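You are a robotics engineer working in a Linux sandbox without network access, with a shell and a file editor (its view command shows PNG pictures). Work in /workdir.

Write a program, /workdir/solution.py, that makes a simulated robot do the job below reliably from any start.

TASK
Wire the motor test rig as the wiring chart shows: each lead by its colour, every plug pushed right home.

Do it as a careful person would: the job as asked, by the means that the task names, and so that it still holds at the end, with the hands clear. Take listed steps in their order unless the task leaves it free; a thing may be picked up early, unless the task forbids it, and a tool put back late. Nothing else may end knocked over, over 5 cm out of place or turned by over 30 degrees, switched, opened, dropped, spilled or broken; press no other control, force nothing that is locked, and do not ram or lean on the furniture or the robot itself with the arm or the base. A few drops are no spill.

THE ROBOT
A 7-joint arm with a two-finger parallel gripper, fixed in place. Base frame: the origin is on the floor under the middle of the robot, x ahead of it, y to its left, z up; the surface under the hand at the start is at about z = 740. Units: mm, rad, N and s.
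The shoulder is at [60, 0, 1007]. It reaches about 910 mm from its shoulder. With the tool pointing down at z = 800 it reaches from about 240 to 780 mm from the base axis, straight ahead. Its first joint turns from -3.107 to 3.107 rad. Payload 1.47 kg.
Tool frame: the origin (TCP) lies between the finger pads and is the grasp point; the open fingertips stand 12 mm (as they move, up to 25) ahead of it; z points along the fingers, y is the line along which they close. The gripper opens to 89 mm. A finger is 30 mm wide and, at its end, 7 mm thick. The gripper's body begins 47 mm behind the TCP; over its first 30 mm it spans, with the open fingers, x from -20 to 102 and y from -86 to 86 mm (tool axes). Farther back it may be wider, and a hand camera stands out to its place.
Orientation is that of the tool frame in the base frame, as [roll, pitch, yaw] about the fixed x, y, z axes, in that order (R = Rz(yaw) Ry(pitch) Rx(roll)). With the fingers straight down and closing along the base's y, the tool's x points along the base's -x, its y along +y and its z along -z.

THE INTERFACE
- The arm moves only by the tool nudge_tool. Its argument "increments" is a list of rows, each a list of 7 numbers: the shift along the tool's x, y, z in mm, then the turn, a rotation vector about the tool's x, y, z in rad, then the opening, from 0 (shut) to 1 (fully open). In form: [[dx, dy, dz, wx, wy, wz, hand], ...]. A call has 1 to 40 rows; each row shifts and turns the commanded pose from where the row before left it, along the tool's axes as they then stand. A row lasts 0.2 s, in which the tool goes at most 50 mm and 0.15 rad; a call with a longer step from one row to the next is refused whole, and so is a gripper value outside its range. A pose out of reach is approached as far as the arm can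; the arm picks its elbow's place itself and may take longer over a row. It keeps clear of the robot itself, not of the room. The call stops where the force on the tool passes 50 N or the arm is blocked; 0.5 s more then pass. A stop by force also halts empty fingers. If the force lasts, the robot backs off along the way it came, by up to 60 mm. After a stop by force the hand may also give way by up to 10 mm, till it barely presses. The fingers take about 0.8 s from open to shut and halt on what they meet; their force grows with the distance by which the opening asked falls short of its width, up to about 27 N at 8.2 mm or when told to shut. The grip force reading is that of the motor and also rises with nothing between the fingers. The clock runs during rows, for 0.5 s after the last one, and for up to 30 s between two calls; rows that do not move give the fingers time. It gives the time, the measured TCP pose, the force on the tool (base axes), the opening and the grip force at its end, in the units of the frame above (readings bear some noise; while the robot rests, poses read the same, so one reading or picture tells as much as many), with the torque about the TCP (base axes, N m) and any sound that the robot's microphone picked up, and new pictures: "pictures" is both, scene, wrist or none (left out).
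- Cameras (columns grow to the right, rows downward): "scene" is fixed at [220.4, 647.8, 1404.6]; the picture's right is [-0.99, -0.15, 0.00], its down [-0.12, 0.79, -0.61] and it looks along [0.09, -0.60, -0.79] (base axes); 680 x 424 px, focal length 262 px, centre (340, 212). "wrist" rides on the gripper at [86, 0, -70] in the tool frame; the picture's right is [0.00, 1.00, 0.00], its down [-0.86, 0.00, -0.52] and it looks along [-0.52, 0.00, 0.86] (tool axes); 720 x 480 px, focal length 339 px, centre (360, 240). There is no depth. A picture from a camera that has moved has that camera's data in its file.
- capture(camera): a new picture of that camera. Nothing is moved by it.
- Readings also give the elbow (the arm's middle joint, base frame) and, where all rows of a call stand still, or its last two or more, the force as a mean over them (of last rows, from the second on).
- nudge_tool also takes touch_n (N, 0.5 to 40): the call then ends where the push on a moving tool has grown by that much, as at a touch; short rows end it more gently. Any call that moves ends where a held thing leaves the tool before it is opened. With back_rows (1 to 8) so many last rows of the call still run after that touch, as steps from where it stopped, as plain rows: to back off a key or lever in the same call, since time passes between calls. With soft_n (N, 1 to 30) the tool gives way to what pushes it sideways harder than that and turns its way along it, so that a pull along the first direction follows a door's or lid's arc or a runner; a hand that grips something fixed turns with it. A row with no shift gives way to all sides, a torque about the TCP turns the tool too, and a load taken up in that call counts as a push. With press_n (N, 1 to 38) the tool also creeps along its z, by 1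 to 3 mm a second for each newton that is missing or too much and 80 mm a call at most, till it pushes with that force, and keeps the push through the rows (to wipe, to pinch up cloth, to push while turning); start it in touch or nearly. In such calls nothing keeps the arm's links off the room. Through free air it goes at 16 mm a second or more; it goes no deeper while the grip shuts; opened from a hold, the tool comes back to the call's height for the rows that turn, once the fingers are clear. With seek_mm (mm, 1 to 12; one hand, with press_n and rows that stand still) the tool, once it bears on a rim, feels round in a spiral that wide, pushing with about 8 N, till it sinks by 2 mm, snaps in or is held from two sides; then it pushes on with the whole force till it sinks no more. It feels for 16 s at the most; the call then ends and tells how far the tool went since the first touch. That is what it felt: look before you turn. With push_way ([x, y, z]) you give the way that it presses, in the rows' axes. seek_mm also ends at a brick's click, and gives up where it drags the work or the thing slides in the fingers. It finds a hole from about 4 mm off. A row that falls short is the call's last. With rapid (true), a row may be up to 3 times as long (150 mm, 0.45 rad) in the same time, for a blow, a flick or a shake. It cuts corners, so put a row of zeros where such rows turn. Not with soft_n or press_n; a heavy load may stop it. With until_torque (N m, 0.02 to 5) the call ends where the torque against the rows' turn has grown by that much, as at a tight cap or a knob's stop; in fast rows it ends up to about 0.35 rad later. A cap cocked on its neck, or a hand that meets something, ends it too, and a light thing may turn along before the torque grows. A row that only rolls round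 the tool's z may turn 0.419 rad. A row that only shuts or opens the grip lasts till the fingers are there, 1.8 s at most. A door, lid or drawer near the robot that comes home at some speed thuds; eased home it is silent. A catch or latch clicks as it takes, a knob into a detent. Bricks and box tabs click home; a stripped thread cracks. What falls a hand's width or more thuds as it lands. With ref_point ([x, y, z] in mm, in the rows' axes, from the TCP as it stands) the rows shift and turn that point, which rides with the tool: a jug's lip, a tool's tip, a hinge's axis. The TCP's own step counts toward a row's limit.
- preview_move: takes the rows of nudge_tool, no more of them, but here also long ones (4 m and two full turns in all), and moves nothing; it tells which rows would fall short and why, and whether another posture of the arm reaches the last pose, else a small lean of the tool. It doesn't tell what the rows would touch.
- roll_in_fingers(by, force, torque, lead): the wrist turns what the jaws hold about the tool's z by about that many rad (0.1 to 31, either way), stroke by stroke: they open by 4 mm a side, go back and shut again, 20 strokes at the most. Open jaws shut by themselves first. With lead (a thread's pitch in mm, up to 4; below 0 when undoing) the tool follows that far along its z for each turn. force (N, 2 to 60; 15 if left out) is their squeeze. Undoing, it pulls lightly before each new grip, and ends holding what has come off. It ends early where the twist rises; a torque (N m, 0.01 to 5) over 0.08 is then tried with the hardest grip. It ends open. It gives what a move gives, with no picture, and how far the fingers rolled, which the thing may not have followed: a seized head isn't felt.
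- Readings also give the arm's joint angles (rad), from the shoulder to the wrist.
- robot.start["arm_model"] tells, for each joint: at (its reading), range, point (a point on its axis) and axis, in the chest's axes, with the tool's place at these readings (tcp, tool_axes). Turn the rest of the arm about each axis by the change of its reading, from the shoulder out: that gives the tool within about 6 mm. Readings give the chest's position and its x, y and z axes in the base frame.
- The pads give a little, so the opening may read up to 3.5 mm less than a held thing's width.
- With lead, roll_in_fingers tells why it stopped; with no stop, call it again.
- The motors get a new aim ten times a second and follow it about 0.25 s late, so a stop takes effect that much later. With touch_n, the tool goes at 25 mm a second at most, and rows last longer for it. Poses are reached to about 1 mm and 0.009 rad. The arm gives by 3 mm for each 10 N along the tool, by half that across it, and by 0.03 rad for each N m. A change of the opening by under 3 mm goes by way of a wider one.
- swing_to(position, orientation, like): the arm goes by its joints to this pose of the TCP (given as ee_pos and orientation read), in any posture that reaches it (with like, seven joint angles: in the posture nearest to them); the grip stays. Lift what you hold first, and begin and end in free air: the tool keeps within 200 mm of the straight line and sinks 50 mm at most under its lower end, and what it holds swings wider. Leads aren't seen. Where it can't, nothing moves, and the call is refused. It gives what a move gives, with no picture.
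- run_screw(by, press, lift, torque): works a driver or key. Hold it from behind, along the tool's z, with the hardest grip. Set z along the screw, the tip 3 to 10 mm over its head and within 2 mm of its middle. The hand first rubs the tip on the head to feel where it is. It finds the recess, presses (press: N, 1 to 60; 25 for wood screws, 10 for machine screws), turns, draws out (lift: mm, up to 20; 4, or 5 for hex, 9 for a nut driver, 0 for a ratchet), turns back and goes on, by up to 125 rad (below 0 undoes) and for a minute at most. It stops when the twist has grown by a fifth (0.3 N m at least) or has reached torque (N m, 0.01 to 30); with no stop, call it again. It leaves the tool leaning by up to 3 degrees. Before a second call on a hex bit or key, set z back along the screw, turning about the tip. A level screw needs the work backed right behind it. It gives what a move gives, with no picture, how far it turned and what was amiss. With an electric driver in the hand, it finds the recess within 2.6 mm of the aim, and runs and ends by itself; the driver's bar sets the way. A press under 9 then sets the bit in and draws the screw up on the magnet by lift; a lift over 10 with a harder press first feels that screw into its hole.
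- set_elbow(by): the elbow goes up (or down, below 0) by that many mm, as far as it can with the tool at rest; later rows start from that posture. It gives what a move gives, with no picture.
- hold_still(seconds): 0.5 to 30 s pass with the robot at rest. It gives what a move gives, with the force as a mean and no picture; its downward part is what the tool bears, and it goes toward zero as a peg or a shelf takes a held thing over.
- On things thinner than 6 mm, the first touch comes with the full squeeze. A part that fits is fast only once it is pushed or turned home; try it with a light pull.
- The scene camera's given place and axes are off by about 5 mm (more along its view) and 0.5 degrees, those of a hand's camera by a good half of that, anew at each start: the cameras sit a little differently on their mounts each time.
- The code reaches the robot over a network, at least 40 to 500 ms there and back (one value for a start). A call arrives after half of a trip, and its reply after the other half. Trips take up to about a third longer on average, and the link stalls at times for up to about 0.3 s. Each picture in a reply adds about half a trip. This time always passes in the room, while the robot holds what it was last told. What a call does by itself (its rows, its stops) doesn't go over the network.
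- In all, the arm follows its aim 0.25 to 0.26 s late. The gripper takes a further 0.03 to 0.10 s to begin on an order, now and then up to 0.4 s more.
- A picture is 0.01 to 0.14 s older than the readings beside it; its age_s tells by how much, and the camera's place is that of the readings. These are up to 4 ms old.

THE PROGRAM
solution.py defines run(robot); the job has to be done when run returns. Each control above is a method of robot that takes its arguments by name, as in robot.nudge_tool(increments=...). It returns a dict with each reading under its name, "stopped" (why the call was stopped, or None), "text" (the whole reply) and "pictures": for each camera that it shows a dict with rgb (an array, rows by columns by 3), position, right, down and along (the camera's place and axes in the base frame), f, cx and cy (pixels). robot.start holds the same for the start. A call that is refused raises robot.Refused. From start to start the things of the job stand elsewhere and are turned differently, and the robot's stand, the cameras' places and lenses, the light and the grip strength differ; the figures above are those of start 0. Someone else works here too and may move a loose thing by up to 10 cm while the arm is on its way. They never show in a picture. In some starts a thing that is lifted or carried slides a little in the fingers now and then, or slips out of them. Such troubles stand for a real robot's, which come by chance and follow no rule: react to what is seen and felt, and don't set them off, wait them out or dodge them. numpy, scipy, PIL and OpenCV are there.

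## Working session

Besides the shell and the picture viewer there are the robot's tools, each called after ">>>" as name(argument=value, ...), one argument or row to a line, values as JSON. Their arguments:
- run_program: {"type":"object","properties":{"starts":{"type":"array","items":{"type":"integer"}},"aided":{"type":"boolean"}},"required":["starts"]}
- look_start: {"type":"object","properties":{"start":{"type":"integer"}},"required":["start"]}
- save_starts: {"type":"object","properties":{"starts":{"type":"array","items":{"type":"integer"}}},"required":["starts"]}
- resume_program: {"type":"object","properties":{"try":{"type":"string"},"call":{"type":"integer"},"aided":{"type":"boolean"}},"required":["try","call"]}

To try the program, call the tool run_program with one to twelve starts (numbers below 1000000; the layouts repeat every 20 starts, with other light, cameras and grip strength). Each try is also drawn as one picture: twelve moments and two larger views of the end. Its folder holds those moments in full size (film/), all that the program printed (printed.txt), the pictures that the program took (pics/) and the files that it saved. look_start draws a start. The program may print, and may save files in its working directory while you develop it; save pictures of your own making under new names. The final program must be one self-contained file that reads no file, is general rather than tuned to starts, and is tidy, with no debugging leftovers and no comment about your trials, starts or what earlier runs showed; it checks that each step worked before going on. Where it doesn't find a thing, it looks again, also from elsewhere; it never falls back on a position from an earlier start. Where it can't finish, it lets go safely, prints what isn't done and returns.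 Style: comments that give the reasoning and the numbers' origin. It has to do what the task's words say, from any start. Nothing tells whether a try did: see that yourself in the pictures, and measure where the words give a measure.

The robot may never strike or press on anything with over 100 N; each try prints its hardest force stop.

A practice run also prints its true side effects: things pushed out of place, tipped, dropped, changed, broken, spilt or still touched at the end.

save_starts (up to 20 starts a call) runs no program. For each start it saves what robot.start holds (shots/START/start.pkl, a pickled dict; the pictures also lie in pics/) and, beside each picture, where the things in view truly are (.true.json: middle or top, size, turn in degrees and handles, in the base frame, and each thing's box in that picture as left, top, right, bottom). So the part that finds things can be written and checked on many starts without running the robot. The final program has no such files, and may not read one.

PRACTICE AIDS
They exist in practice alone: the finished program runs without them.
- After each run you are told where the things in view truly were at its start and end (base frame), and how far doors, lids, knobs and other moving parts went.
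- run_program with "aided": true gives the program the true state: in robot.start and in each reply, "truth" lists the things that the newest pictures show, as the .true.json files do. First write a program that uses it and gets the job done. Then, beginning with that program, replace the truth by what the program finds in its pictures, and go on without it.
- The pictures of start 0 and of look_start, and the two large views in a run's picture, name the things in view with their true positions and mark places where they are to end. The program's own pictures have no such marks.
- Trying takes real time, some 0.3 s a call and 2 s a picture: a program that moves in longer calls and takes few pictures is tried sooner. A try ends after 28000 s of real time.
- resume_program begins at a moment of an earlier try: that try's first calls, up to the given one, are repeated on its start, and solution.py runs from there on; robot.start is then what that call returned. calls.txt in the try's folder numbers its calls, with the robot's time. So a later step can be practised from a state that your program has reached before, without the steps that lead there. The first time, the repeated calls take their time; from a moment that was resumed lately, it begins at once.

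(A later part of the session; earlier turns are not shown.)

```bash
cd /workdir; for s in 1 2 10; do echo == $s; sed -e "s/, 'truth'.*//" runs/005_start$s/printed.txt | cut -c1-330; done
```

```text
== 1
[1.4, -0.747, -0.719, 1.962, -0.473, 1.765, -2.412]
(0, -60, 1000, 0.3, 0)
  PRE {'stopped': None, 'text': 'every row is in reach', 'every row is in reach': ''
move [ 256.1  365.5 1000. ] err [-1.5 -0.2  0.6] [0.001 0.002 0.002] F [0.6, -0.4, 0.0] w 26.3 None [1.805, -0.506, -0.6, 2.416, -0.51, 0.934, -2.435]
   dt 2.8 2.5 [114.5, -93.2, 1283.9] []
(0, 0, 880, 0, 0)
  PRE {'stopped': None, 'text': 'every row is in reach', 'every row is in reach': ''
move [298.5 407.9 880. ] err [-3.6 -0.6 -1.8] [-0.002  0.004 -0.   ] F [-0.1, -0.1, -0.2] w 26.3 None [1.901, 0.18, -0.878, 2.169, 0.185, 0.867, -3.016]
   dt 1.7 1.5 [71.3, 94.1, 1288.4] []
(-175, 50, 880, 0, 0)
  PRE {'stopped': None, 'text': 'every row is in reach', 'every row is in reach': ''
move [210.1 567.  880. ] err [-0.5 -0.3 -0.4] [-0.002  0.004  0.002] F [0.4, 0.4, -0.2] w 26.3 None [1.883, 0.583, -0.71, 1.649, 0.426, 1.07, -2.88]
   dt 2.0 1.7 [33.3, 196.1, 1231.5] []
(-302, 0, 820, 0, 0)
  PRE {'stopped': None, 'text': 'every row is in reach', 'every row is in reach': ''
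move [ 85.  621.4 820. ] err [ 1.4 -2.6 -0.7] [-0.002  0.002 -0.   ] F [0.5, 0.3, -0.7] w 26.3 None [1.997, 0.766, -0.623, 1.522, 0.499, 1.016, -2.688]
   dt 2.1 1.5 [-8.8, 226.7, 1190.8] []
(-302, 0, 820, 0, 0.6)
  PRE {'stopped': None, 'text': 'every row is in reach', 'every row is in reach': ''
move [ 85.  621.4 820. ] err [-0.8  0.3 -0.2] [0.002 0.003 0.002] F [-0.1, 0.9, -0.4] w 26.3 None [1.646, 0.677, -0.147, 1.52, 0.112, 0.956, -3.06]
   dt 1.9 1.7 [51.6, 224.2, 1202.0] []
(-302, 0, 820, 0, -0.6)
  PRE {'stopped': None, 'text': 'every row is in reach', 'every row is in reach': ''
move [ 85.  621.4 820. ] err [-0.4  0.7  0.5] [ 0.002  0.004 -0.003] F [0.1, 0.0, 0.0] w 26.3 None [1.798, 0.703, -0.349, 1.513, 0.274, 0.974, -1.958]
   dt 3.1 2.7 [26.1, 225.1, 1200.2] []
(0, 0, 820, 0, 0)
  PRE {'stopped': None, 'text': 'every row is in reach', 'every row is in reach': ''
move [298.5 407.9 820. ] err [-2.3  0.8  0.4] [-0.002 -0.002 -0.002] F [-1.2, 0.1, 0.8] w 26.3 None [1.456, 0.248, -0.414, 2.218, 0.155, 0.7, -2.995]
   dt 2.7 2.3 [94.2, 113.0, 1276.3] []
(0, 0, 820, 0, 0.7)
  PRE {'stopped': None, 'text': 'every row is in reach', 'every row is in reach': ''
move [298.5 407.9 820. ] err [-0.2  0.5 -1.2] [-0.     0.    -0.002] F [-0.1, -0.5, 0.2] w 26.3 None [-0.094, 0.597, 1.203, 2.169, -0.745, 0.885, -3.06]
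   dt 2.2 1.9000000000000001 [242.7, 34.3, 1241.6] []
(0, 0, 820, 0, -0.7)
  PRE {'stopped': None, 'text': 'every row is in reach', 'every row is in reach': ''
move [298.5 407.9 820. ] err [-0.6 -0.6  0.3] [ 0.002  0.002 -0.   ] F [-0.6, 0.0, 0.7] w 26.3 None [0.07, 0.415, 1.0, 2.197, -0.503, 0.778, -1.824]
   dt 3.1 2.9000000000000004 [201.8, 55.4, 1264.2] []
(175, 20, 820, 0, 0)
  PRE {'stopped': None, 'text': 'every row is in reach', 'every row is in reach': ''
move [436.4 298.3 820. ] err [-1.9  0.  -1.7] [-0.004 -0.002 -0.001] F [0.7, 0.4, 0.2] w 26.3 None [-0.365, 0.513, 1.084, 2.161, -0.627, 0.826, -2.813]
   dt 2.2 1.9000000000000001 [229.8, -12.7, 1246.6] []
(302, 0, 820, 0, 0)
  PRE {'stopped': None, 'text': 'every row is in reach', 'every row is in reach': ''
move [512.  194.4 820. ] err [-2.   1.   0.8] [-0.004 -0.003 -0.   ] F [1.2, 0.1, 0.2] w 26.3 None [-0.661, 0.621, 1.152, 2.101, -0.735, 0.904, -3.009]
   dt 1.7 1.5 [237.6, -74.6, 1233.3] []
(302, 0, 820, 0, 0.6)
  PRE {'stopped': None, 'text': 'would fall short: row 4, 5 (row 4: joint 7 at its end (1 is at the shoulder); short by 0.0 mm and 0.105 rad; another posture of the arm reaches the last pose)', 'would fall short': 'row 4, 5 (row 4: joint 7 at its end (1 is at the shoulder); short by 0.0 mm and 0.105 rad; another posture of the a
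move [512.  194.4 820. ] err [ 0.1 -0.3  0.4] [-0.003 -0.005  0.227] F [0.4, 0.4, -0.3] w 26.3 None [-0.782, 1.655, 1.77, 2.023, -1.555, 1.78, -3.065]
   dt 1.6 1.7 [307.6, -167.3, 993.0] ["joints allow a turn about the tool's z of: [6.109, 0.0]"]
(302, 0, 820, 0, -0.6)
  PRE {'stopped': None, 'text': 'every row is in reach', 'every row is in reach': ''
move [512.  194.4 820. ] err [-0.6  0.4 -0.9] [-0.    -0.002  0.227] F [0.2, 0.6, 0.7] w 26.3 None [-0.778, 1.649, 1.765, 2.025, -1.557, 1.777, -1.859]
   dt 3.0 2.7 [304.1, -167.3, 993.3] []
(0, 0, 820, 0, 0)
  PRE {'stopped': None, 'text': 'every row is in reach', 'every row is in reach': ''
move [298.5 407.9 820. ] err [65.9 18.6 -2.1] [0.001 0.002 0.283] F [-1.4, -1.4, 1.5] w 22.0 stopped in row 9: the force on the tool passed its limit at 50 N (the readings are from after the stop); the commanded pose is now the measured one [-0.154, 1.595, 1.731, 1.894, -1.543, 1.733, -1.904]
   dt 2.4 2.3 [360.8, 7.4, 1007.7] ['stops so far: 1, the hardest at 50 N', 'stopped in row 9: the force on the tool passed its limit at 50 N (the readings are from after the stop); the commanded pose is now the measured one']
== 2
[0.899, 0.065, 0.014, 1.595, -0.002, 1.482, -2.231]
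(0, -60, 1000, 0.3, 0)
  PRE {'stopped': None, 'text': 'every row is in reach', 'every row is in reach': ''
move [ 412.2  426.4 1000. ] err [0.2 0.2 0. ] [ 0.003  0.002 -0.004] F [0.3, 0.7, 0.8] w 27.0 None [0.859, 0.051, 0.033, 1.983, -0.051, 0.812, -3.009]
   dt 2.5 2.1 [104.3, 53.4, 1298.2] []
(0, 0, 880, 0, 0)
  PRE {'stopped': None, 'text': 'every row is in reach', 'every row is in reach': ''
move [454.6 468.8 880. ] err [ 0.   0.2 -0.3] [-0.001  0.    -0.002] F [-1.1, 0.2, -0.7] w 27.0 None [0.829, 0.562, 0.054, 1.524, -0.033, 1.058, -3.037]
   dt 2.0 1.5 [194.8, 150.5, 1225.9] []
(-175, 50, 880, 0, 0)
  PRE {'stopped': None, 'text': 'every row is in reach', 'every row is in reach': ''
move [366.2 627.9 880. ] err [ 1.   0.8 -0.8] [ 0.002 -0.002 -0.002] F [-0.5, 0.3, 0.2] w 27.0 None [1.084, 0.977, 0.077, 0.822, -0.066, 1.342, -2.787]
   dt 2.1 1.7 [184.7, 241.8, 1128.2] []
(-302, 0, 820, 0, 0)
  PRE {'stopped': None, 'text': 'every row is in reach', 'every row is in reach': ''
move [241.1 682.3 820. ] err [-0.6 -0.3 -0.8] [-0.001 -0.003 -0.002] F [0.2, -1.1, 0.1] w 27.0 None [1.264, 1.052, 0.106, 0.86, -0.101, 1.23, -2.578]
   dt 1.9 1.5 [137.2, 269.7, 1106.0] []
(-302, 0, 820, 0, 0.6)
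  PRE {'stopped': None, 'text': 'every row is in reach', 'every row is in reach': ''
move [241.1 682.3 820. ] err [ 0.1  0.1 -0.7] [-0.     0.    -0.004] F [-0.1, 0.4, -0.1] w 27.0 None [1.11, 1.105, 0.471, 0.833, -0.436, 1.281, -3.063]
   dt 2.1 1.7 [164.1, 262.8, 1097.7] []
(-302, 0, 820, 0, -0.6)
  PRE {'stopped': None, 'text': 'every row is in reach', 'every row is in reach': ''
move [241.1 682.3 820. ] err [-0.1  0.5 -0.6] [-0.002  0.002  0.001] F [0.0, -0.3, 0.0] w 27.0 None [1.178, 1.08, 0.304, 0.836, -0.279, 1.258, -1.915]
   dt 3.2 2.7 [155.0, 268.1, 1101.1] []
(0, 0, 820, 0, 0)
  PRE {'stopped': None, 'text': 'every row is in reach', 'every row is in reach': ''
move [454.6 468.8 820. ] err [-0.2 -0.9  0.3] [-0.  0. -0.] F [0.1, 0.2, 0.0] w 27.0 None [0.525, 0.684, 0.438, 1.573, -0.335, 0.958, -2.857]
   dt 2.7 2.3 [242.4, 132.9, 1204.3] []
(0, 0, 820, 0, 0.7)
  PRE {'stopped': None, 'text': 'would fall short: row 6 (row 6: joint 7 at its end (1 is at the shoulder); short by 0.0 mm and 0.052 rad; another posture of the arm reaches the last pose)', 'would fall short': 'row 6 (row 6: joint 7 at its end (1 is at the shoulder); short by 0.0 mm and 0.052 rad; another posture of the arm rea
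move [454.6 468.8 820. ] err [-1.4  0.1 -0.1] [-0.001  0.002  0.058] F [0.3, -0.1, -0.5] w 27.0 None [0.019, 1.491, 1.642, 1.485, -1.496, 1.651, -3.06]
   dt 3.0 1.9000000000000001 [349.1, 55.9, 1033.7] ["joints allow a turn about the tool's z of: [6.109, 0.0]"]
(0, 0, 820, 0, -0.7)
  PRE {'stopped': None, 'text': 'every row is in reach', 'every row is in reach': ''
move [454.6 468.8 820. ] err [ 0.  -0.6 -0.3] [-0.    -0.     0.058] F [-1.0, -0.3, -0.4] w 27.0 None [0.014, 1.466, 1.618, 1.487, -1.471, 1.627, -1.663]
   dt 4.1 2.9000000000000004 [348.8, 56.0, 1038.6] []
(175, 20, 820, 0, 0)
  PRE {'stopped': None, 'text': 'every row is in reach', 'every row is in reach': ''
move [592.5 359.2 820. ] err [-7.  -9.1  0.4] [-0.004 -0.     0.06 ] F [0.1, 0.0, -0.2] w 27.0 None [-0.201, 1.487, 1.634, 1.377, -1.497, 1.648, -2.686]
   dt 2.3 1.9000000000000001 [356.2, -5.7, 1033.4] []
(302, 0, 820, 0, 0)
  PRE {'stopped': None, 'text': 'every row is in reach', 'every row is in reach': ''
move [668.1 255.3 820. ] err [-12.9 -13.8   0.7] [-0.004 -0.     0.061] F [0.2, -0.3, 0.0] w 27.0 None [-0.361, 1.491, 1.635, 1.311, -1.506, 1.653, -2.911]
   dt 2.1 1.5 [351.3, -54.4, 1034.6] []
(302, 0, 820, 0, 0.6)
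  PRE {'stopped': None, 'text': 'would fall short: row 2, 3, 4, 5 (row 2: joint 7 at its end (1 is at the shoulder); short by 0.0 mm and 0.087 rad; another posture of the arm reaches the last pose)', 'would fall short': 'row 2, 3, 4, 5 (row 2: joint 7 at its end (1 is at the shoulder); short by 0.0 mm and 0.087 rad; another post
move [668.1 255.3 820. ] err [-13.3 -13.    0.5] [-0.004 -0.001  0.513] F [0.2, -0.4, -0.4] w 27.0 None [-0.36, 1.501, 1.649, 1.311, -1.52, 1.663, -3.06]
   dt 1.3 1.7 [353.1, -53.7, 1031.7] ["joints allow a turn about the tool's z of: [6.109, 0.0]"]
(302, 0, 820, 0, -0.6)
  PRE {'stopped': None, 'text': 'every row is in reach', 'every row is in reach': ''
move [668.1 255.3 820. ] err [-12.9 -13.3   0.4] [-0.001 -0.     0.51 ] F [-0.1, -0.2, -0.3] w 27.0 None [-0.361, 1.492, 1.637, 1.312, -1.511, 1.655, -1.861]
   dt 3.2 2.7 [352.5, -53.7, 1035.1] []
(0, 0, 820, 0, 0)
  PRE {'stopped': None, 'text': 'would fall short: row 8 (row 8: the arm is stretched; short by 38.0 mm and 0.07 rad; no clear posture reaches the last pose from here; it does with the tool turned by [0.454, -0.262, 0.0] rad about the base axes)', 'would fall short': 'row 8 (row 8: the arm is stretched; short by 38.0 mm and 0.07
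move [454.6 468.8 820. ] err [153.1 -54.9  -0.9] [0.012 0.008 0.737] F [-2.9, -3.7, 0.6] w 15.8 stopped in row 7: the force on the tool passed its limit at 56 N (the readings are from after the stop); the commanded pose is now the measured one [0.117, 1.475, 1.593, 0.96, -1.51, 1.658, -2.11]
   dt 2.6 2.3 [344.4, 85.5, 1033.7] ['stops so far: 1, the hardest at 56 N', 'stopped in row 7: the force on the tool passed its limit at 56 N (the readings are from after the stop); the commanded pose is now the measured one']
== 10
[-0.641, -0.187, -0.035, 1.744, -0.007, 1.585, 2.466]
(0, -60, 1000, 0.3, 0)
  PRE {'stopped': None, 'text': 'every row is in reach', 'every row is in reach': ''
move [ 389.7   26.  1000. ] err [-1.6 -2.1  0.2] [ 0.001  0.001 -0.002] F [-0.1, 0.4, -0.8] w 26.5 None [-0.424, -0.841, 0.426, 2.66, 0.403, 1.0, 2.885]
   dt 2.5 2.3 [-98.7, 98.0, 1238.1] []
(0, 0, 880, 0, 0)
  PRE {'stopped': None, 'text': 'every row is in reach', 'every row is in reach': ''
move [449.7  26.  880. ] err [0.3 0.1 1.7] [0.004 0.002 0.002] F [-1.0, 0.4, 0.5] w 26.5 None [-0.735, -0.199, 0.794, 2.454, 0.185, 0.838, 3.068]
   dt 1.6 1.5 [67.8, 42.7, 1302.7] []
(-175, 50, 880, 0, 0)
  PRE {'stopped': None, 'text': 'every row is in reach', 'every row is in reach': ''
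move [499.7 201.  880. ] err [-0.8  1.2 -0.7] [0.004 0.    0.002] F [-0.2, 0.6, 0.3] w 26.5 None [-1.459, -0.634, 1.737, 2.077, 0.723, 1.075, 3.061]
   dt 1.8 1.7 [93.6, 183.5, 1236.1] []
(-302, 0, 820, 0, 0)
  PRE {'stopped': None, 'text': 'every row is in reach', 'every row is in reach': ''
move [449.7 328.  820. ] err [-2.3  0.3 -1.6] [0.002 0.    0.001] F [0.7, -0.8, 0.7] w 26.5 None [-1.264, -1.332, 1.562, 1.967, 1.344, 1.485, 3.061]
   dt 1.8 1.5 [26.6, 285.9, 1080.0] []
(-302, 0, 820, 0, 0.6)
  PRE {'stopped': None, 'text': 'every row is in reach', 'every row is in reach': ''
move [449.7 328.  820. ] err [ 0.  -1.1 -0.7] [0.    0.002 0.001] F [-0.5, -0.1, -0.1] w 26.5 None [-1.271, -1.288, 1.585, 1.965, 1.314, 1.452, 2.466]
   dt 1.8 1.7 [27.7, 286.0, 1089.2] []
(-302, 0, 820, 0, -0.6)
  PRE {'stopped': None, 'text': 'would fall short: row 6, 7, 8, 9, 10 (row 6: joint 7 at its end (1 is at the shoulder); short by 0.0 mm and 0.087 rad; another posture of the arm reaches the last pose)', 'would fall short': 'row 6, 7, 8, 9, 10 (row 6: joint 7 at its end (1 is at the shoulder); short by 0.0 mm and 0.087 rad; anot
move [449.7 328.  820. ] err [ 0.8 -0.1 -0.8] [ 0.001 -0.002 -0.575] F [-0.2, -0.9, 0.1] w 26.5 None [-1.283, -1.494, 1.468, 1.955, 1.459, 1.635, 3.063]
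   dt 1.9 2.7 [29.8, 294.7, 1033.6] ["joints allow a turn about the tool's z of: [0.0, -6.283]"]
(0, 0, 820, 0, 0)
  PRE {'stopped': None, 'text': 'every row is in reach', 'every row is in reach': ''
move [449.7  26.  820. ] err [ 77.6 189.6   1.4] [-0.015  0.004 -0.32 ] F [-1.7, -0.4, -0.3] w 18.1 stopped in row 6: the force on the tool passed its limit at 50 N (the readings are from after the stop); the commanded pose is now the measured one [-1.567, -1.452, 1.489, 1.934, 1.44, 1.616, 2.456]
   dt 1.7 2.3 [109.4, 290.6, 1043.3] ['stops so far: 1, the hardest at 50 N', 'stopped in row 6: the force on the tool passed its limit at 50 N (the readings are from after the stop); the commanded pose is now the measured one']
(0, 0, 820, 0, 0.7)
  PRE {'stopped': None, 'text': 'every row is in reach', 'every row is in reach': ''
move [449.7  26.  820. ] err [1.6 1.7 0.2] [-0.004  0.    -0.004] F [-0.6, 0.0, 0.0] w 26.0 None [-1.587, -1.435, 1.431, 2.388, 1.375, 1.569, 1.597]
   dt 2.0 1.9000000000000001 [119.0, 289.0, 1055.0] ['stops so far: 1, the hardest at 50 N']
(0, 0, 820, 0, -0.7)
  PRE {'stopped': None, 'text': 'every row is in reach', 'every row is in reach': ''
move [449.7  26.  820. ] err [ 1.2  2.4 -0.2] [ 0.002 -0.    -0.004] F [-0.1, 0.0, 0.2] w 26.0 None [-1.592, -1.513, 1.412, 2.388, 1.414, 1.635, 2.988]
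   dt 3.0 2.9000000000000004 [119.2, 292.3, 1031.9] ['stops so far: 1, the hardest at 50 N']
(175, 20, 820, 0, 0)
  PRE {'stopped': None, 'text': 'every row is in reach', 'every row is in reach': ''
move [ 469.7 -149.   820. ] err [1.2 3.2 0.6] [-0.006  0.002 -0.002] F [-0.4, -0.6, -0.2] w 26.0 None [-2.117, -1.407, 1.468, 2.232, 1.379, 1.555, 1.925]
   dt 2.0 1.9000000000000001 [255.9, 218.7, 1061.7] ['stops so far: 1, the hardest at 50 N']
(302, 0, 820, 0, 0)
  PRE {'stopped': None, 'text': 'every row is in reach', 'every row is in reach': ''
move [ 449.7 -276.   820. ] err [ 4.4  3.2 -0.5] [-0.002  0.002 -0.004] F [0.5, -1.0, 0.1] w 26.0 None [-2.496, -1.372, 1.515, 2.075, 1.368, 1.525, 1.709]
   dt 1.7 1.5 [321.0, 130.5, 1065.7] ['stops so far: 1, the hardest at 50 N']
(302, 0, 820, 0, 0.6)
  PRE {'stopped': None, 'text': 'every row is in reach', 'every row is in reach': ''
move [ 449.7 -276.   820. ] err [ 2.7  2.5 -0.5] [-0.002  0.002 -0.003] F [0.1, 0.6, -0.2] w 26.0 None [-2.492, -1.333, 1.534, 2.082, 1.344, 1.487, 1.112]
   dt 1.8 1.7 [317.8, 129.2, 1080.3] ['stops so far: 1, the hardest at 50 N']
(302, 0, 820, 0, -0.6)
  PRE {'stopped': None, 'text': 'every row is in reach', 'every row is in reach': ''
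move [ 449.7 -276.   820. ] err [2.2 1.5 0.3] [ 0.006  0.002 -0.001] F [0.0, -0.2, 0.2] w 26.0 None [-2.499, -1.419, 1.492, 2.077, 1.396, 1.564, 2.3]
   dt 2.8 2.7 [322.3, 130.6, 1053.5] ['stops so far: 1, the hardest at 50 N']
(0, 0, 820, 0, 0)
  PRE {'stopped': None, 'text': 'every row is in reach', 'every row is in reach': ''
move [449.7  26.  820. ] err [0.3 3.8 1.2] [ 0.006 -0.002 -0.004] F [-0.6, -0.2, -0.1] w 26.0 None [-1.578, -1.485, 1.415, 2.393, 1.396, 1.607, 2.299]
   dt 2.4 2.3 [113.8, 291.9, 1040.0] ['stops so far: 1, the hardest at 50 N']
```

View /workdir/runs/005_start1/film.png

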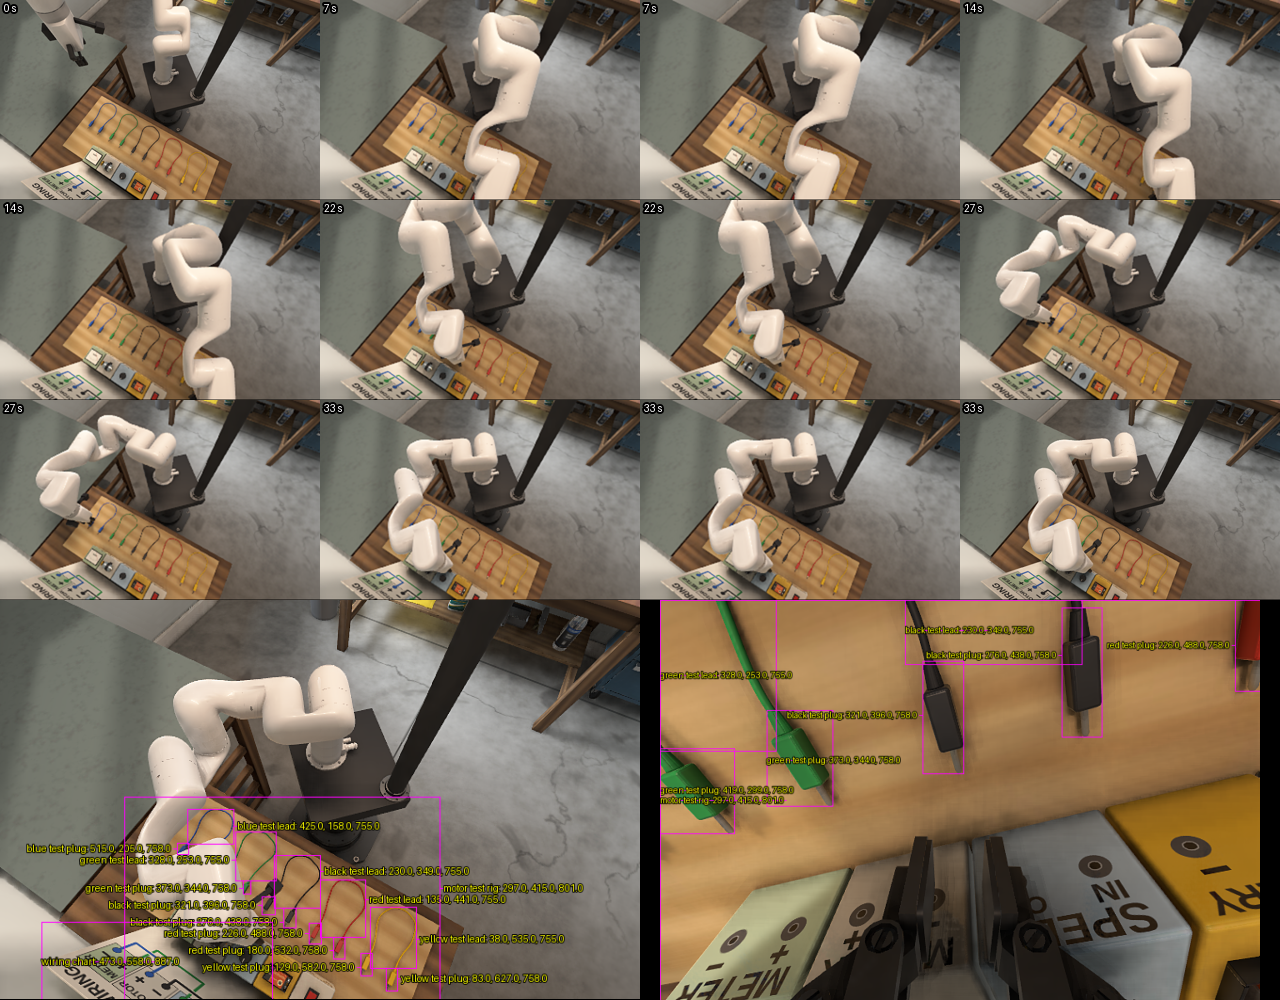

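>>> save_starts(
  starts=[20,21,22,23,24,25,26,27,28,29,30,31,32,33,34,35,36,37,38,39],
)

```text
shots/20: start.pkl, pics/000_scene.true.json, pics/000_wrist.true.json
shots/21: start.pkl, pics/000_scene.true.json, pics/000_wrist.true.json
shots/22: start.pkl, pics/000_scene.true.json, pics/000_wrist.true.json
shots/23: start.pkl, pics/000_scene.true.json, pics/000_wrist.true.json
shots/24: start.pkl, pics/000_scene.true.json, pics/000_wrist.true.json
shots/25: start.pkl, pics/000_scene.true.json, pics/000_wrist.true.json
shots/26: start.pkl, pics/000_scene.true.json, pics/000_wrist.true.json
shots/27: start.pkl, pics/000_scene.true.json, pics/000_wrist.true.json
shots/28: start.pkl, pics/000_scene.true.json, pics/000_wrist.true.json
shots/29: start.pkl, pics/000_scene.true.json, pics/000_wrist.true.json
shots/30: start.pkl, pics/000_scene.true.json, pics/000_wrist.true.json
shots/31: start.pkl, pics/000_scene.true.json, pics/000_wrist.true.json
shots/32: start.pkl, pics/000_scene.true.json, pics/000_wrist.true.json
shots/33: start.pkl, pics/000_scene.true.json, pics/000_wrist.true.json
shots/34: start.pkl, pics/000_scene.true.json, pics/000_wrist.true.json
shots/35: start.pkl, pics/000_scene.true.json, pics/000_wrist.true.json
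shots/36: start.pkl, pics/000_scene.true.json, pics/000_wrist.true.json
shots/37: start.pkl, pics/000_scene.true.json, pics/000_wrist.true.json
shots/38: start.pkl, pics/000_scene.true.json, pics/000_wrist.true.json
shots/39: start.pkl, pics/000_scene.true.json, pics/000_wrist.true.json
```

>>> save_starts(
  starts=[40,41,42,43,44,45,46,47,48,49,50,51,52,53,54,55,56,57,58,59],
)

```text
shots/40: start.pkl, pics/000_scene.true.json, pics/000_wrist.true.json
shots/41: start.pkl, pics/000_scene.true.json, pics/000_wrist.true.json
shots/42: start.pkl, pics/000_scene.true.json, pics/000_wrist.true.json
shots/43: start.pkl, pics/000_scene.true.json, pics/000_wrist.true.json
shots/44: start.pkl, pics/000_scene.true.json, pics/000_wrist.true.json
shots/45: start.pkl, pics/000_scene.true.json, pics/000_wrist.true.json
shots/46: start.pkl, pics/000_scene.true.json, pics/000_wrist.true.json
shots/47: start.pkl, pics/000_scene.true.json, pics/000_wrist.true.json
shots/48: start.pkl, pics/000_scene.true.json, pics/000_wrist.true.json
shots/49: start.pkl, pics/000_scene.true.json, pics/000_wrist.true.json
shots/50: start.pkl, pics/000_scene.true.json, pics/000_wrist.true.json
shots/51: start.pkl, pics/000_scene.true.json, pics/000_wrist.true.json
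shots/52: start.pkl, pics/000_scene.true.json, pics/000_wrist.true.json
shots/53: start.pkl, pics/000_scene.true.json, pics/000_wrist.true.json
shots/54: start.pkl, pics/000_scene.true.json, pics/000_wrist.true.json
shots/55: start.pkl, pics/000_scene.true.json, pics/000_wrist.true.json
shots/56: start.pkl, pics/000_scene.true.json, pics/000_wrist.true.json
shots/57: start.pkl, pics/000_scene.true.json, pics/000_wrist.true.json
shots/58: start.pkl, pics/000_scene.true.json, pics/000_wrist.true.json
shots/59: start.pkl, pics/000_scene.true.json, pics/000_wrist.true.json
```

```bash
cd /workdir; cat > an3.py <<'E'
import json,pickle,numpy as np,cv2
def truth(s):
    t=json.load(open(f'shots/{s}/pics/000_scene.true.json'))['things']
    P=[x for x in t if 'plug' in x['name']]
    b=np.mean([x['centre'] for x in P if 'black' in x['name']],0)
    return b,np.radians(P[0]['yaw']),P
if __name__=='__main__':
  out=[]
  for s in range(60):
    d=pickle.load(open(f'shots/{s}/start.pkl','rb'));q=d['pictures']['scene']
    c,a,P=truth(s);u=np.array([np.cos(a),np.sin(a),0]);v=np.array([-u[1],u[0],0])
    U,V=np.meshgrid(np.arange(-500,500,4),np.arange(300,-300,-4));G=c*[1,1,0]+U[...,None]*u+V[...,None]*v+[0,0,752]
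    Y=(G-q['position'])@np.column_stack([q['right'],q['down'],q['along']]);px=(Y[...,:2]/Y[...,2:]*q['f']+[q['cx']-.5,q['cy']-.5]).astype(np.float32)
    im=cv2.remap(q['rgb'],px[...,0],px[...,1],cv2.INTER_LINEAR);out.append(im)
    b=np.median(im[70:110,50:200].reshape(-1,3),0);t=np.median(im[118:122,50:200].reshape(-1,3),0)
    print(s,c.round(),len(P),round(np.degrees(a)),b,t,d['ee_pos'],d['orientation'][2],d['joint angles'][6],d['pictures']['wrist']['f'])
  cv2.imwrite('/tmp/a.png',np.vstack([np.hstack(out[i:i+6]) for i in range(0,60,6)])[...,::-1])
E
python3 an3.py
```

```text
0 [314. 398. 758.] 10 -45 [181. 144.  95.] [107.  78.  54.] [446.2, 193.4, 1052.5] -3.141 -2.58 339.4
1 [298. 408. 758.] 10 -45 [168.  133.5  87. ] [84. 63. 46.] [385.8, 66.1, 1135.6] 3.142 -2.412 339.4
2 [454. 468. 758.] 10 -45 [165. 122.  73.] [99. 68. 43.] [363.5, 391.1, 1096.0] 3.141 -2.231 339.4
3 [414. 280. 758.] 10 -45 [183. 143.  95.] [87. 73. 65.] [419.6, 80.6, 1142.0] -3.141 -2.443 339.4
4 [416. 432. 758.] 10 -46 [131. 106.  71.] [87.  66.5 48. ] [185.3, 356.0, 1088.4] 3.142 -1.911 339.4
5 [418. 423. 758.] 10 -46 [180. 139.  86.] [116.  82.  54.] [41.1, 423.9, 1058.0] -3.141 -1.527 339.4
6 [459. 316. 758.] 10 -45 [159. 129.  91.] [100.  77.  61.] [392.2, 206.7, 1066.9] 3.142 -2.477 339.4
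7 [493. 423. 758.] 10 -44 [169. 129.  83.] [98. 70. 49.] [421.7, 327.6, 1067.5] -3.142 -2.405 339.4
8 [444. 468. 758.] 10 -45 [206. 149.  94.] [117.  80.  56.] [391.6, 16.5, 1064.0] 3.142 -2.494 339.4
9 [553. 364. 758.] 9 -44 [145. 112.  73.] [77.  56.  35.5] [376.0, 109.2, 1136.9] 3.142 -2.475 339.4
10 [450.  26. 758.] 10 -90 [158. 116.  70.] [94. 64. 41.] [382.6, -260.5, 1140.1] -3.14 2.466 339.4
11 [420. 434. 758.] 10 -45 [187. 141.  90.] [124.  85.  58.] [32.7, 499.4, 1060.6] 3.142 -1.517 339.4
12 [354. 344. 758.] 10 -45 [162. 119.  75.] [83. 57. 35.] [197.8, 379.3, 1074.7] 3.141 -1.92 339.4
13 [348. 362. 758.] 10 -45 [152. 119.  75.] [81. 60. 40.] [144.0, 480.5, 1126.7] -3.141 -1.744 339.4
14 [314. 398. 758.] 10 -45 [172. 136.  91.] [102.  75.  54.] [442.7, 298.7, 1038.1] -3.141 -2.478 339.4
15 [300. 396. 758.] 10 -46 [150. 115.  73.] [77. 55. 37.] [-75.1, 488.1, 1086.7] -3.14 -1.3 339.4
16 [504. 412. 758.] 10 -45 [183. 144.  94.] [102.  79.  59.] [379.9, 95.1, 1095.7] 3.141 -2.477 339.4
17 [454. 398. 758.] 10 -45 [177. 133.  84.] [133.  92.  61.] [376.1, 109.1, 1127.0] 3.141 -2.468 339.4
18 [384. 398. 758.] 10 -45 [185. 143.  97.] [127.  90.  63.] [24.1, 422.5, 1072.0] 3.141 -1.489 339.4
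19 [384. 398. 758.] 10 -45 [143. 110.  72.] [76. 55. 37.] [105.4, 465.0, 1074.1] -3.141 -1.669 339.4
20 [314. 398. 758.] 10 -45 [160. 122.  76.] [85. 61. 40.] [114.4, 372.7, 1089.2] 3.142 -1.717 339.4
21 [298. 408. 758.] 10 -45 [163. 120.  76.] [97. 68. 46.] [374.2, 285.2, 1088.1] -3.141 -2.407 339.4
22 [454. 468. 758.] 10 -45 [195. 155. 104.] [139. 102.  74.] [394.9, 241.6, 1052.4] 3.141 -2.485 339.4
23 [414. 280. 758.] 10 -45 [147. 113.  73.] [84. 65. 47.] [404.9, 348.2, 1042.6] -3.142 -2.351 339.4
24 [416. 432. 758.] 10 -46 [150. 115.  71.] [145. 110.  68.] [95.2, 430.4, 1047.5] 3.141 -1.653 339.4
25 [418. 423. 758.] 10 -46 [225. 168. 109.] [142.  97.  69.] [391.4, -6.6, 1086.7] -3.141 -2.419 339.4
26 [459. 316. 758.] 10 -45 [195. 151. 100.] [110.  79.  57.] [344.7, 407.9, 1127.5] -3.141 -2.18 339.4
27 [493. 423. 758.] 10 -44 [192. 146.  93.] [114.  83.  61.] [385.6, 369.8, 1103.4] -3.142 -2.292 339.4
28 [444. 468. 758.] 10 -45 [160. 122.  76.] [99. 72. 48.] [385.7, 369.9, 1093.5] -3.141 -2.292 339.4
29 [553. 364. 758.] 10 -44 [187. 139.  90.] [113.  78.  55.] [232.1, 474.9, 1108.9] 3.141 -1.918 339.4
30 [450.  26. 758.] 10 -90 [139. 100.  62.] [90. 61. 41.] [435.0, 233.3, 1059.5] -3.14 -2.583 339.4
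31 [420. 434. 758.] 10 -45 [172. 132.  84.] [107.  77.  52.] [387.4, 59.2, 1096.4] -3.141 -2.426 339.4
32 [354. 344. 758.] 10 -45 [194. 146.  92.] [95. 70. 50.] [339.5, 168.6, 1110.1] 3.142 -2.443 339.4
33 [348. 362. 758.] 10 -45 [152. 125.  89.] [75. 58. 44.] [219.3, 382.5, 1037.5] 3.141 -1.967 339.4
34 [314. 398. 758.] 10 -45 [181. 139.  86.] [119.  86.  57.] [-73.9, 498.5, 1044.4] -3.142 -1.307 339.4
35 [300. 396. 758.] 10 -46 [158. 120.  75.] [71. 53. 37.] [70.7, 513.5, 1111.5] 3.141 -1.59 339.4
36 [504. 412. 758.] 10 -45 [198. 149.  95.] [128.  88.  59.] [393.9, -9.6, 1061.3] -3.141 -2.512 339.4
37 [454. 398. 758.] 10 -45 [179. 144. 101.] [117.  87.  65.] [413.2, 279.7, 1139.6] 3.141 -2.471 339.4
38 [384. 398. 758.] 10 -45 [163. 123.  77.] [101.  68.  43.] [142.3, 442.5, 1087.5] 3.141 -1.756 339.4
39 [384. 398. 758.] 10 -45 [180. 142.  94.] [111.   84.5  64. ] [50.8, 368.4, 1096.1] -3.141 -1.548 339.4
40 [314. 398. 758.] 10 -45 [175. 138.  95.] [105.  76.  53.] [21.6, 523.2, 1111.3] -3.142 -1.494 339.4
41 [298. 408. 758.] 10 -45 [124.  91.  56.] [69. 48. 30.] [94.5, 353.5, 1037.8] -3.142 -1.669 339.4
42 [454. 468. 758.] 10 -45 [172. 136.  86.] [129.  92.  60.] [390.9, 49.1, 1071.2] -3.142 -2.478 339.4
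43 [414. 280. 758.] 10 -45 [156. 118.  79.] [77. 54. 38.] [287.3, 376.2, 1122.1] -3.142 -2.115 339.4
44 [416. 432. 758.] 10 -46 [177. 136.  86.] [116.  82.  55.] [381.2, 89.4, 1082.5] 3.142 -2.478 339.4
45 [418. 423. 758.] 10 -46 [160. 125.  81.] [87.  65.  47.5] [378.9, 99.5, 1113.2] 3.142 -2.48 339.4
46 [459. 316. 758.] 10 -45 [158. 119.  77.] [93. 66. 46.] [387.2, 58.0, 1126.9] -3.141 -2.424 339.4
47 [493. 423. 758.] 10 -44 [168. 126.  79.] [106.  76.  47.] [423.1, 254.1, 1081.5] 3.141 -2.531 339.4
48 [444. 468. 758.] 10 -45 [154. 118.  72.] [86. 67. 48.] [-0.6, 494.7, 1146.4] 3.141 -1.447 339.4
49 [553. 364. 758.] 10 -44 [169. 124.  80.] [105.  71.  49.] [449.7, 143.1, 1132.9] 3.14 -2.473 339.4
50 [450.  26. 758.] 9 -90 [160. 128.  83.] [96. 71. 51.] [444.3, -153.9, 1113.3] -3.142 2.684 339.4
51 [420. 434. 758.] 7 -45 [148. 110.  69.] [89. 62. 40.] [469.1, 255.2, 1091.9] 3.141 -2.583 339.4
52 [354. 344. 758.] 10 -45 [153. 116.  75.] [74. 53. 38.] [348.3, 350.2, 1106.9] 3.141 -2.262 339.4
53 [348. 362. 758.] 10 -45 [163. 107.  63.] [92. 56. 32.] [151.7, 441.6, 1075.6] 3.142 -1.777 339.4
54 [314. 398. 758.] 10 -45 [130.  98.  61.] [59. 42. 26.] [227.0, 408.6, 1046.1] -3.141 -1.962 339.4
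55 [300. 396. 758.] 10 -46 [160. 122.  79.] [94. 66. 47.] [-18.6, 396.2, 1097.5] 3.141 -1.377 339.4
56 [504. 412. 758.] 10 -45 [138.  99.  62.] [89. 63. 38.] [170.1, 498.7, 1131.6] 3.14 -1.768 339.4
57 [454. 398. 758.] 10 -45 [151. 114.  74.] [89. 64. 44.] [374.8, 113.2, 1108.6] 3.142 -2.449 339.4
58 [384. 398. 758.] 10 -45 [180. 138.  91.] [93. 69. 53.] [53.7, 462.8, 1094.7] 3.141 -1.559 339.4
59 [384. 398. 758.] 10 -45 [143. 113.  73.] [75. 56. 41.] [129.0, 466.0, 1067.4] 3.141 -1.717 339.4
```

View /tmp/a.png

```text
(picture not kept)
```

```bash
cd /workdir; ls; cat > an4.py <<'E'
import pickle,numpy as np,cv2,time
from an3 import truth
BOARD=(720.,320.)
def project(q,G):
    Y=(G-q['position'])@np.column_stack([q['right'],q['down'],q['along']])
    d=np.where(Y[...,2:]>1,Y[...,2:],np.nan)
    return np.nan_to_num(Y[...,:2]/d*q['f']+[q['cx']-.5,q['cy']-.5],nan=-1e4).astype(np.float32)
def find_board(q,z=752,cell=8.):
    rgb=q['rgb'].astype(np.float32)
    wood=np.clip(rgb[...,1]-rgb[...,2],0,70)*(rgb[...,0]>rgb[...,1])
    wood=np.dstack([wood,np.ones_like(wood)])
    best=(-1e9,)
    a=np.arange(-1100,1100,cell);b=np.arange(-50,1150,cell)
    def box(im,w,h): return cv2.boxFilter(im,-1,(int(w/cell)|1,int(h/cell)|1),normalize=False,borderType=cv2.BORDER_CONSTANT)
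    for hd in np.radians(np.arange(-180,180,2.)):
        v=np.array([np.cos(hd),np.sin(hd),0]);u=np.array([v[1],-v[0],0])
        G=a[None,:,None]*u+b[:,None,None]*v+[0,0,z]
        px=project(q,G);im=cv2.remap(wood,px[...,0],px[...,1],cv2.INTER_LINEAR)
        full=box(im,*BOARD);out=box(im,BOARD[0]+64,BOARD[1]+64)-full;rim=full-box(im,BOARD[0]-64,BOARD[1]-64)
        n=BOARD[0]*BOARD[1]/cell**2
        mean=lambda s:s[...,0]/np.maximum(s[...,1],1)
        sc=(np.minimum(mean(full),mean(rim))-mean(out))*np.sqrt(np.maximum(full[...,1],0)/n)
        sc[(np.hypot(G[...,0],G[...,1])>950)|(b[:,None]<200)]=0
        j=np.unravel_index(sc.argmax(),sc.shape)
        if sc[j]>best[0]: best=(sc[j],G[j],hd)
    return best
if __name__=='__main__':
  for s in range(60):
    d=pickle.load(open(f'shots/{s}/start.pkl','rb'))
    c,a,P=truth(s);t=time.time()
    sc,G,hd=find_board(d['pictures']['scene']);t=time.time()-t
    sw,Gw,hw=find_board(d['pictures']['wrist'])
    print(s,round(sc,1),(G-c)[:2].round(),round(np.degrees(hd-a)-90),round(t,1),'| wrist',round(sw,1),(Gw-c)[:2].round(),round(np.degrees(hw-a)-90))
E
python3 an4.py
```

```text
an1.py
an2.py
an3.py
devlib.py
ex1.py
ex2.py
ex3.py
mont.py
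overview.py
pics
runs
shots
solution.py
start0
0 20.0 [-8. -7.] 1 1.3 | wrist 10.7 [180.  14.] -45
1 19.8 [-1. -4.] -1 1.6 | wrist 11.9 [ 78. -63.] -3
2 18.0 [-4.  6.] -1 1.2 | wrist 15.0 [-3.  5.] 1
3 21.5 [-0.  3.] -1 1.2 | wrist 15.6 [ 47. -49.] 1
4 16.8 [-16.   3.] 0 1.2 | wrist 16.9 [ 1. -3.] 0
5 18.8 [  8. -27.] 0 1.2 | wrist 15.9 [3. 1.] 0
6 14.8 [1. 0.] -1 1.2 | wrist 17.5 [1. 0.] -1
7 16.6 [-1. 11.] 0 1.3 | wrist 16.8 [-1.  0.] 0
8 23.4 [-5. -5.] -1 1.3 | wrist 14.6 [-37.  45.] -3
9 13.3 [-9. -2.] 0 1.3 | wrist 17.7 [  9. -15.] -2
10 17.8 [-4. -6.] 0 1.3 | wrist 15.8 [390. 365.] -46
11 20.7 [-7. -1.] 1 1.3 | wrist 14.1 [37.  0.] 19
12 17.7 [-12.   3.] -1 1.8 | wrist 14.5 [-2. -8.] 1
13 14.0 [ 4. -5.] -1 1.7 | wrist 15.2 [-16. -15.] -5
14 18.0 [-5.  5.] -1 1.4 | wrist 10.1 [  49. -342.] -89
15 18.8 [-15.  -4.] 0 1.8 | wrist 13.0 [45. 65.] 20
16 20.2 [ 5. -6.] 1 1.8 | wrist 15.1 [ 28. -28.] 1
17 18.9 [-13.  -4.] 1 1.2 | wrist 17.2 [ 51. -49.] -1
18 21.0 [-16.   0.] 1 1.6 | wrist 12.5 [21. 16.] 13
19 14.0 [ 3. -7.] -1 1.2 | wrist 13.4 [6. 1.] 1
20 16.8 [6. 5.] -1 1.2 | wrist 17.0 [-5. -6.] -1
21 16.5 [1. 1.] 1 1.3 | wrist 11.9 [ 59. -64.] 3
22 18.5 [-22. -24.] -7 1.2 | wrist 9.5 [-228.   74.] 91
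23 14.5 [ 5. -3.] -1 1.3 | wrist 12.3 [ -2. -93.] -11
24 15.9 [-22. -14.] 0 1.2 | wrist 11.7 [ 4. 25.] 12
25 18.9 [-8.  1.] 0 1.3 | wrist 17.7 [ 75. -85.] 0
26 20.7 [6. 6.] -1 1.6 | wrist 14.2 [-16. -12.] 1
27 16.5 [10.  0.] 0 1.2 | wrist 15.6 [-7. -6.] 0
28 16.8 [  1. -10.] -1 1.2 | wrist 16.4 [ 48. -56.] 1
29 20.7 [-4.  4.] 0 1.4 | wrist 17.0 [-3. -7.] 0
30 15.1 [-4.  2.] 0 1.2 | wrist 13.2 [-19.  -5.] -2
31 20.0 [ 2. -9.] -1 1.3 | wrist 14.4 [ 55. -55.] -3
32 21.5 [10. -8.] 1 1.2 | wrist 13.5 [ 68. -74.] 1
33 13.6 [ 4. -5.] -1 1.2 | wrist 13.2 [-3.  1.] 1
34 21.0 [3. 5.] 1 1.2 | wrist 13.4 [43. 31.] 19
35 21.3 [ 2. -9.] 0 1.2 | wrist 15.7 [ 2. -9.] 0
36 19.2 [ -6. -24.] -3 1.3 | wrist 13.0 [-83. 103.] -5
37 17.4 [ 1. -8.] -1 1.2 | wrist 14.4 [ 39. -54.] 1
38 16.8 [-8. -7.] -1 1.2 | wrist 18.2 [ 3. -7.] -1
39 21.9 [-2. -2.] -1 1.2 | wrist 14.7 [6. 1.] 1
40 20.8 [-11. -11.] -1 1.2 | wrist 14.7 [ 0. -0.] -1
41 13.1 [-4. -5.] 1 1.2 | wrist 13.4 [4. 6.] 3
42 17.8 [  3. -12.] 1 1.5 | wrist 11.7 [ 46. -57.] -1
43 15.5 [-6.  9.] -1 1.2 | wrist 13.2 [-4.  1.] 1
44 18.0 [-11.  -3.] 0 1.2 | wrist 14.9 [ 57. -49.] 0
45 21.0 [-8.  1.] 0 1.2 | wrist 12.9 [-4. -1.] -2
46 16.7 [-11.  12.] -1 1.3 | wrist 18.4 [1. 0.] -1
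47 16.7 [ -1. -11.] 0 1.3 | wrist 16.7 [ 47. -41.] -2
48 21.0 [-5.  7.] -1 1.2 | wrist 14.6 [  1. -10.] -1
49 15.6 [ 2. -2.] 0 1.2 | wrist 17.3 [ 26. -10.] -2
50 18.1 [ 4. -6.] 0 1.2 | wrist 14.3 [ 44. -78.] 0
51 12.8 [-7. -1.] 1 1.6 | wrist 12.9 [ 51. -56.] 1
52 15.9 [-7.  9.] 1 1.3 | wrist 14.4 [-12. -18.] 3
53 14.4 [-7. -5.] -1 1.2 | wrist 13.5 [ 3. -4.] 1
54 14.1 [-11.  11.] -1 1.2 | wrist 10.8 [-22.   0.] -1
55 17.9 [-4. -4.] 0 1.2 | wrist 17.3 [-0.  1.] 2
56 11.3 [-12. -12.] 1 1.6 | wrist 14.6 [ 2. -7.] -1
57 15.0 [-2. 19.] 1 1.2 | wrist 13.9 [ 40. -49.] -1
58 19.8 [-2. -2.] -1 1.2 | wrist 12.9 [4. 3.] 3
59 16.8 [12. -5.] 1 1.2 | wrist 14.8 [ 3. -7.] -1
```

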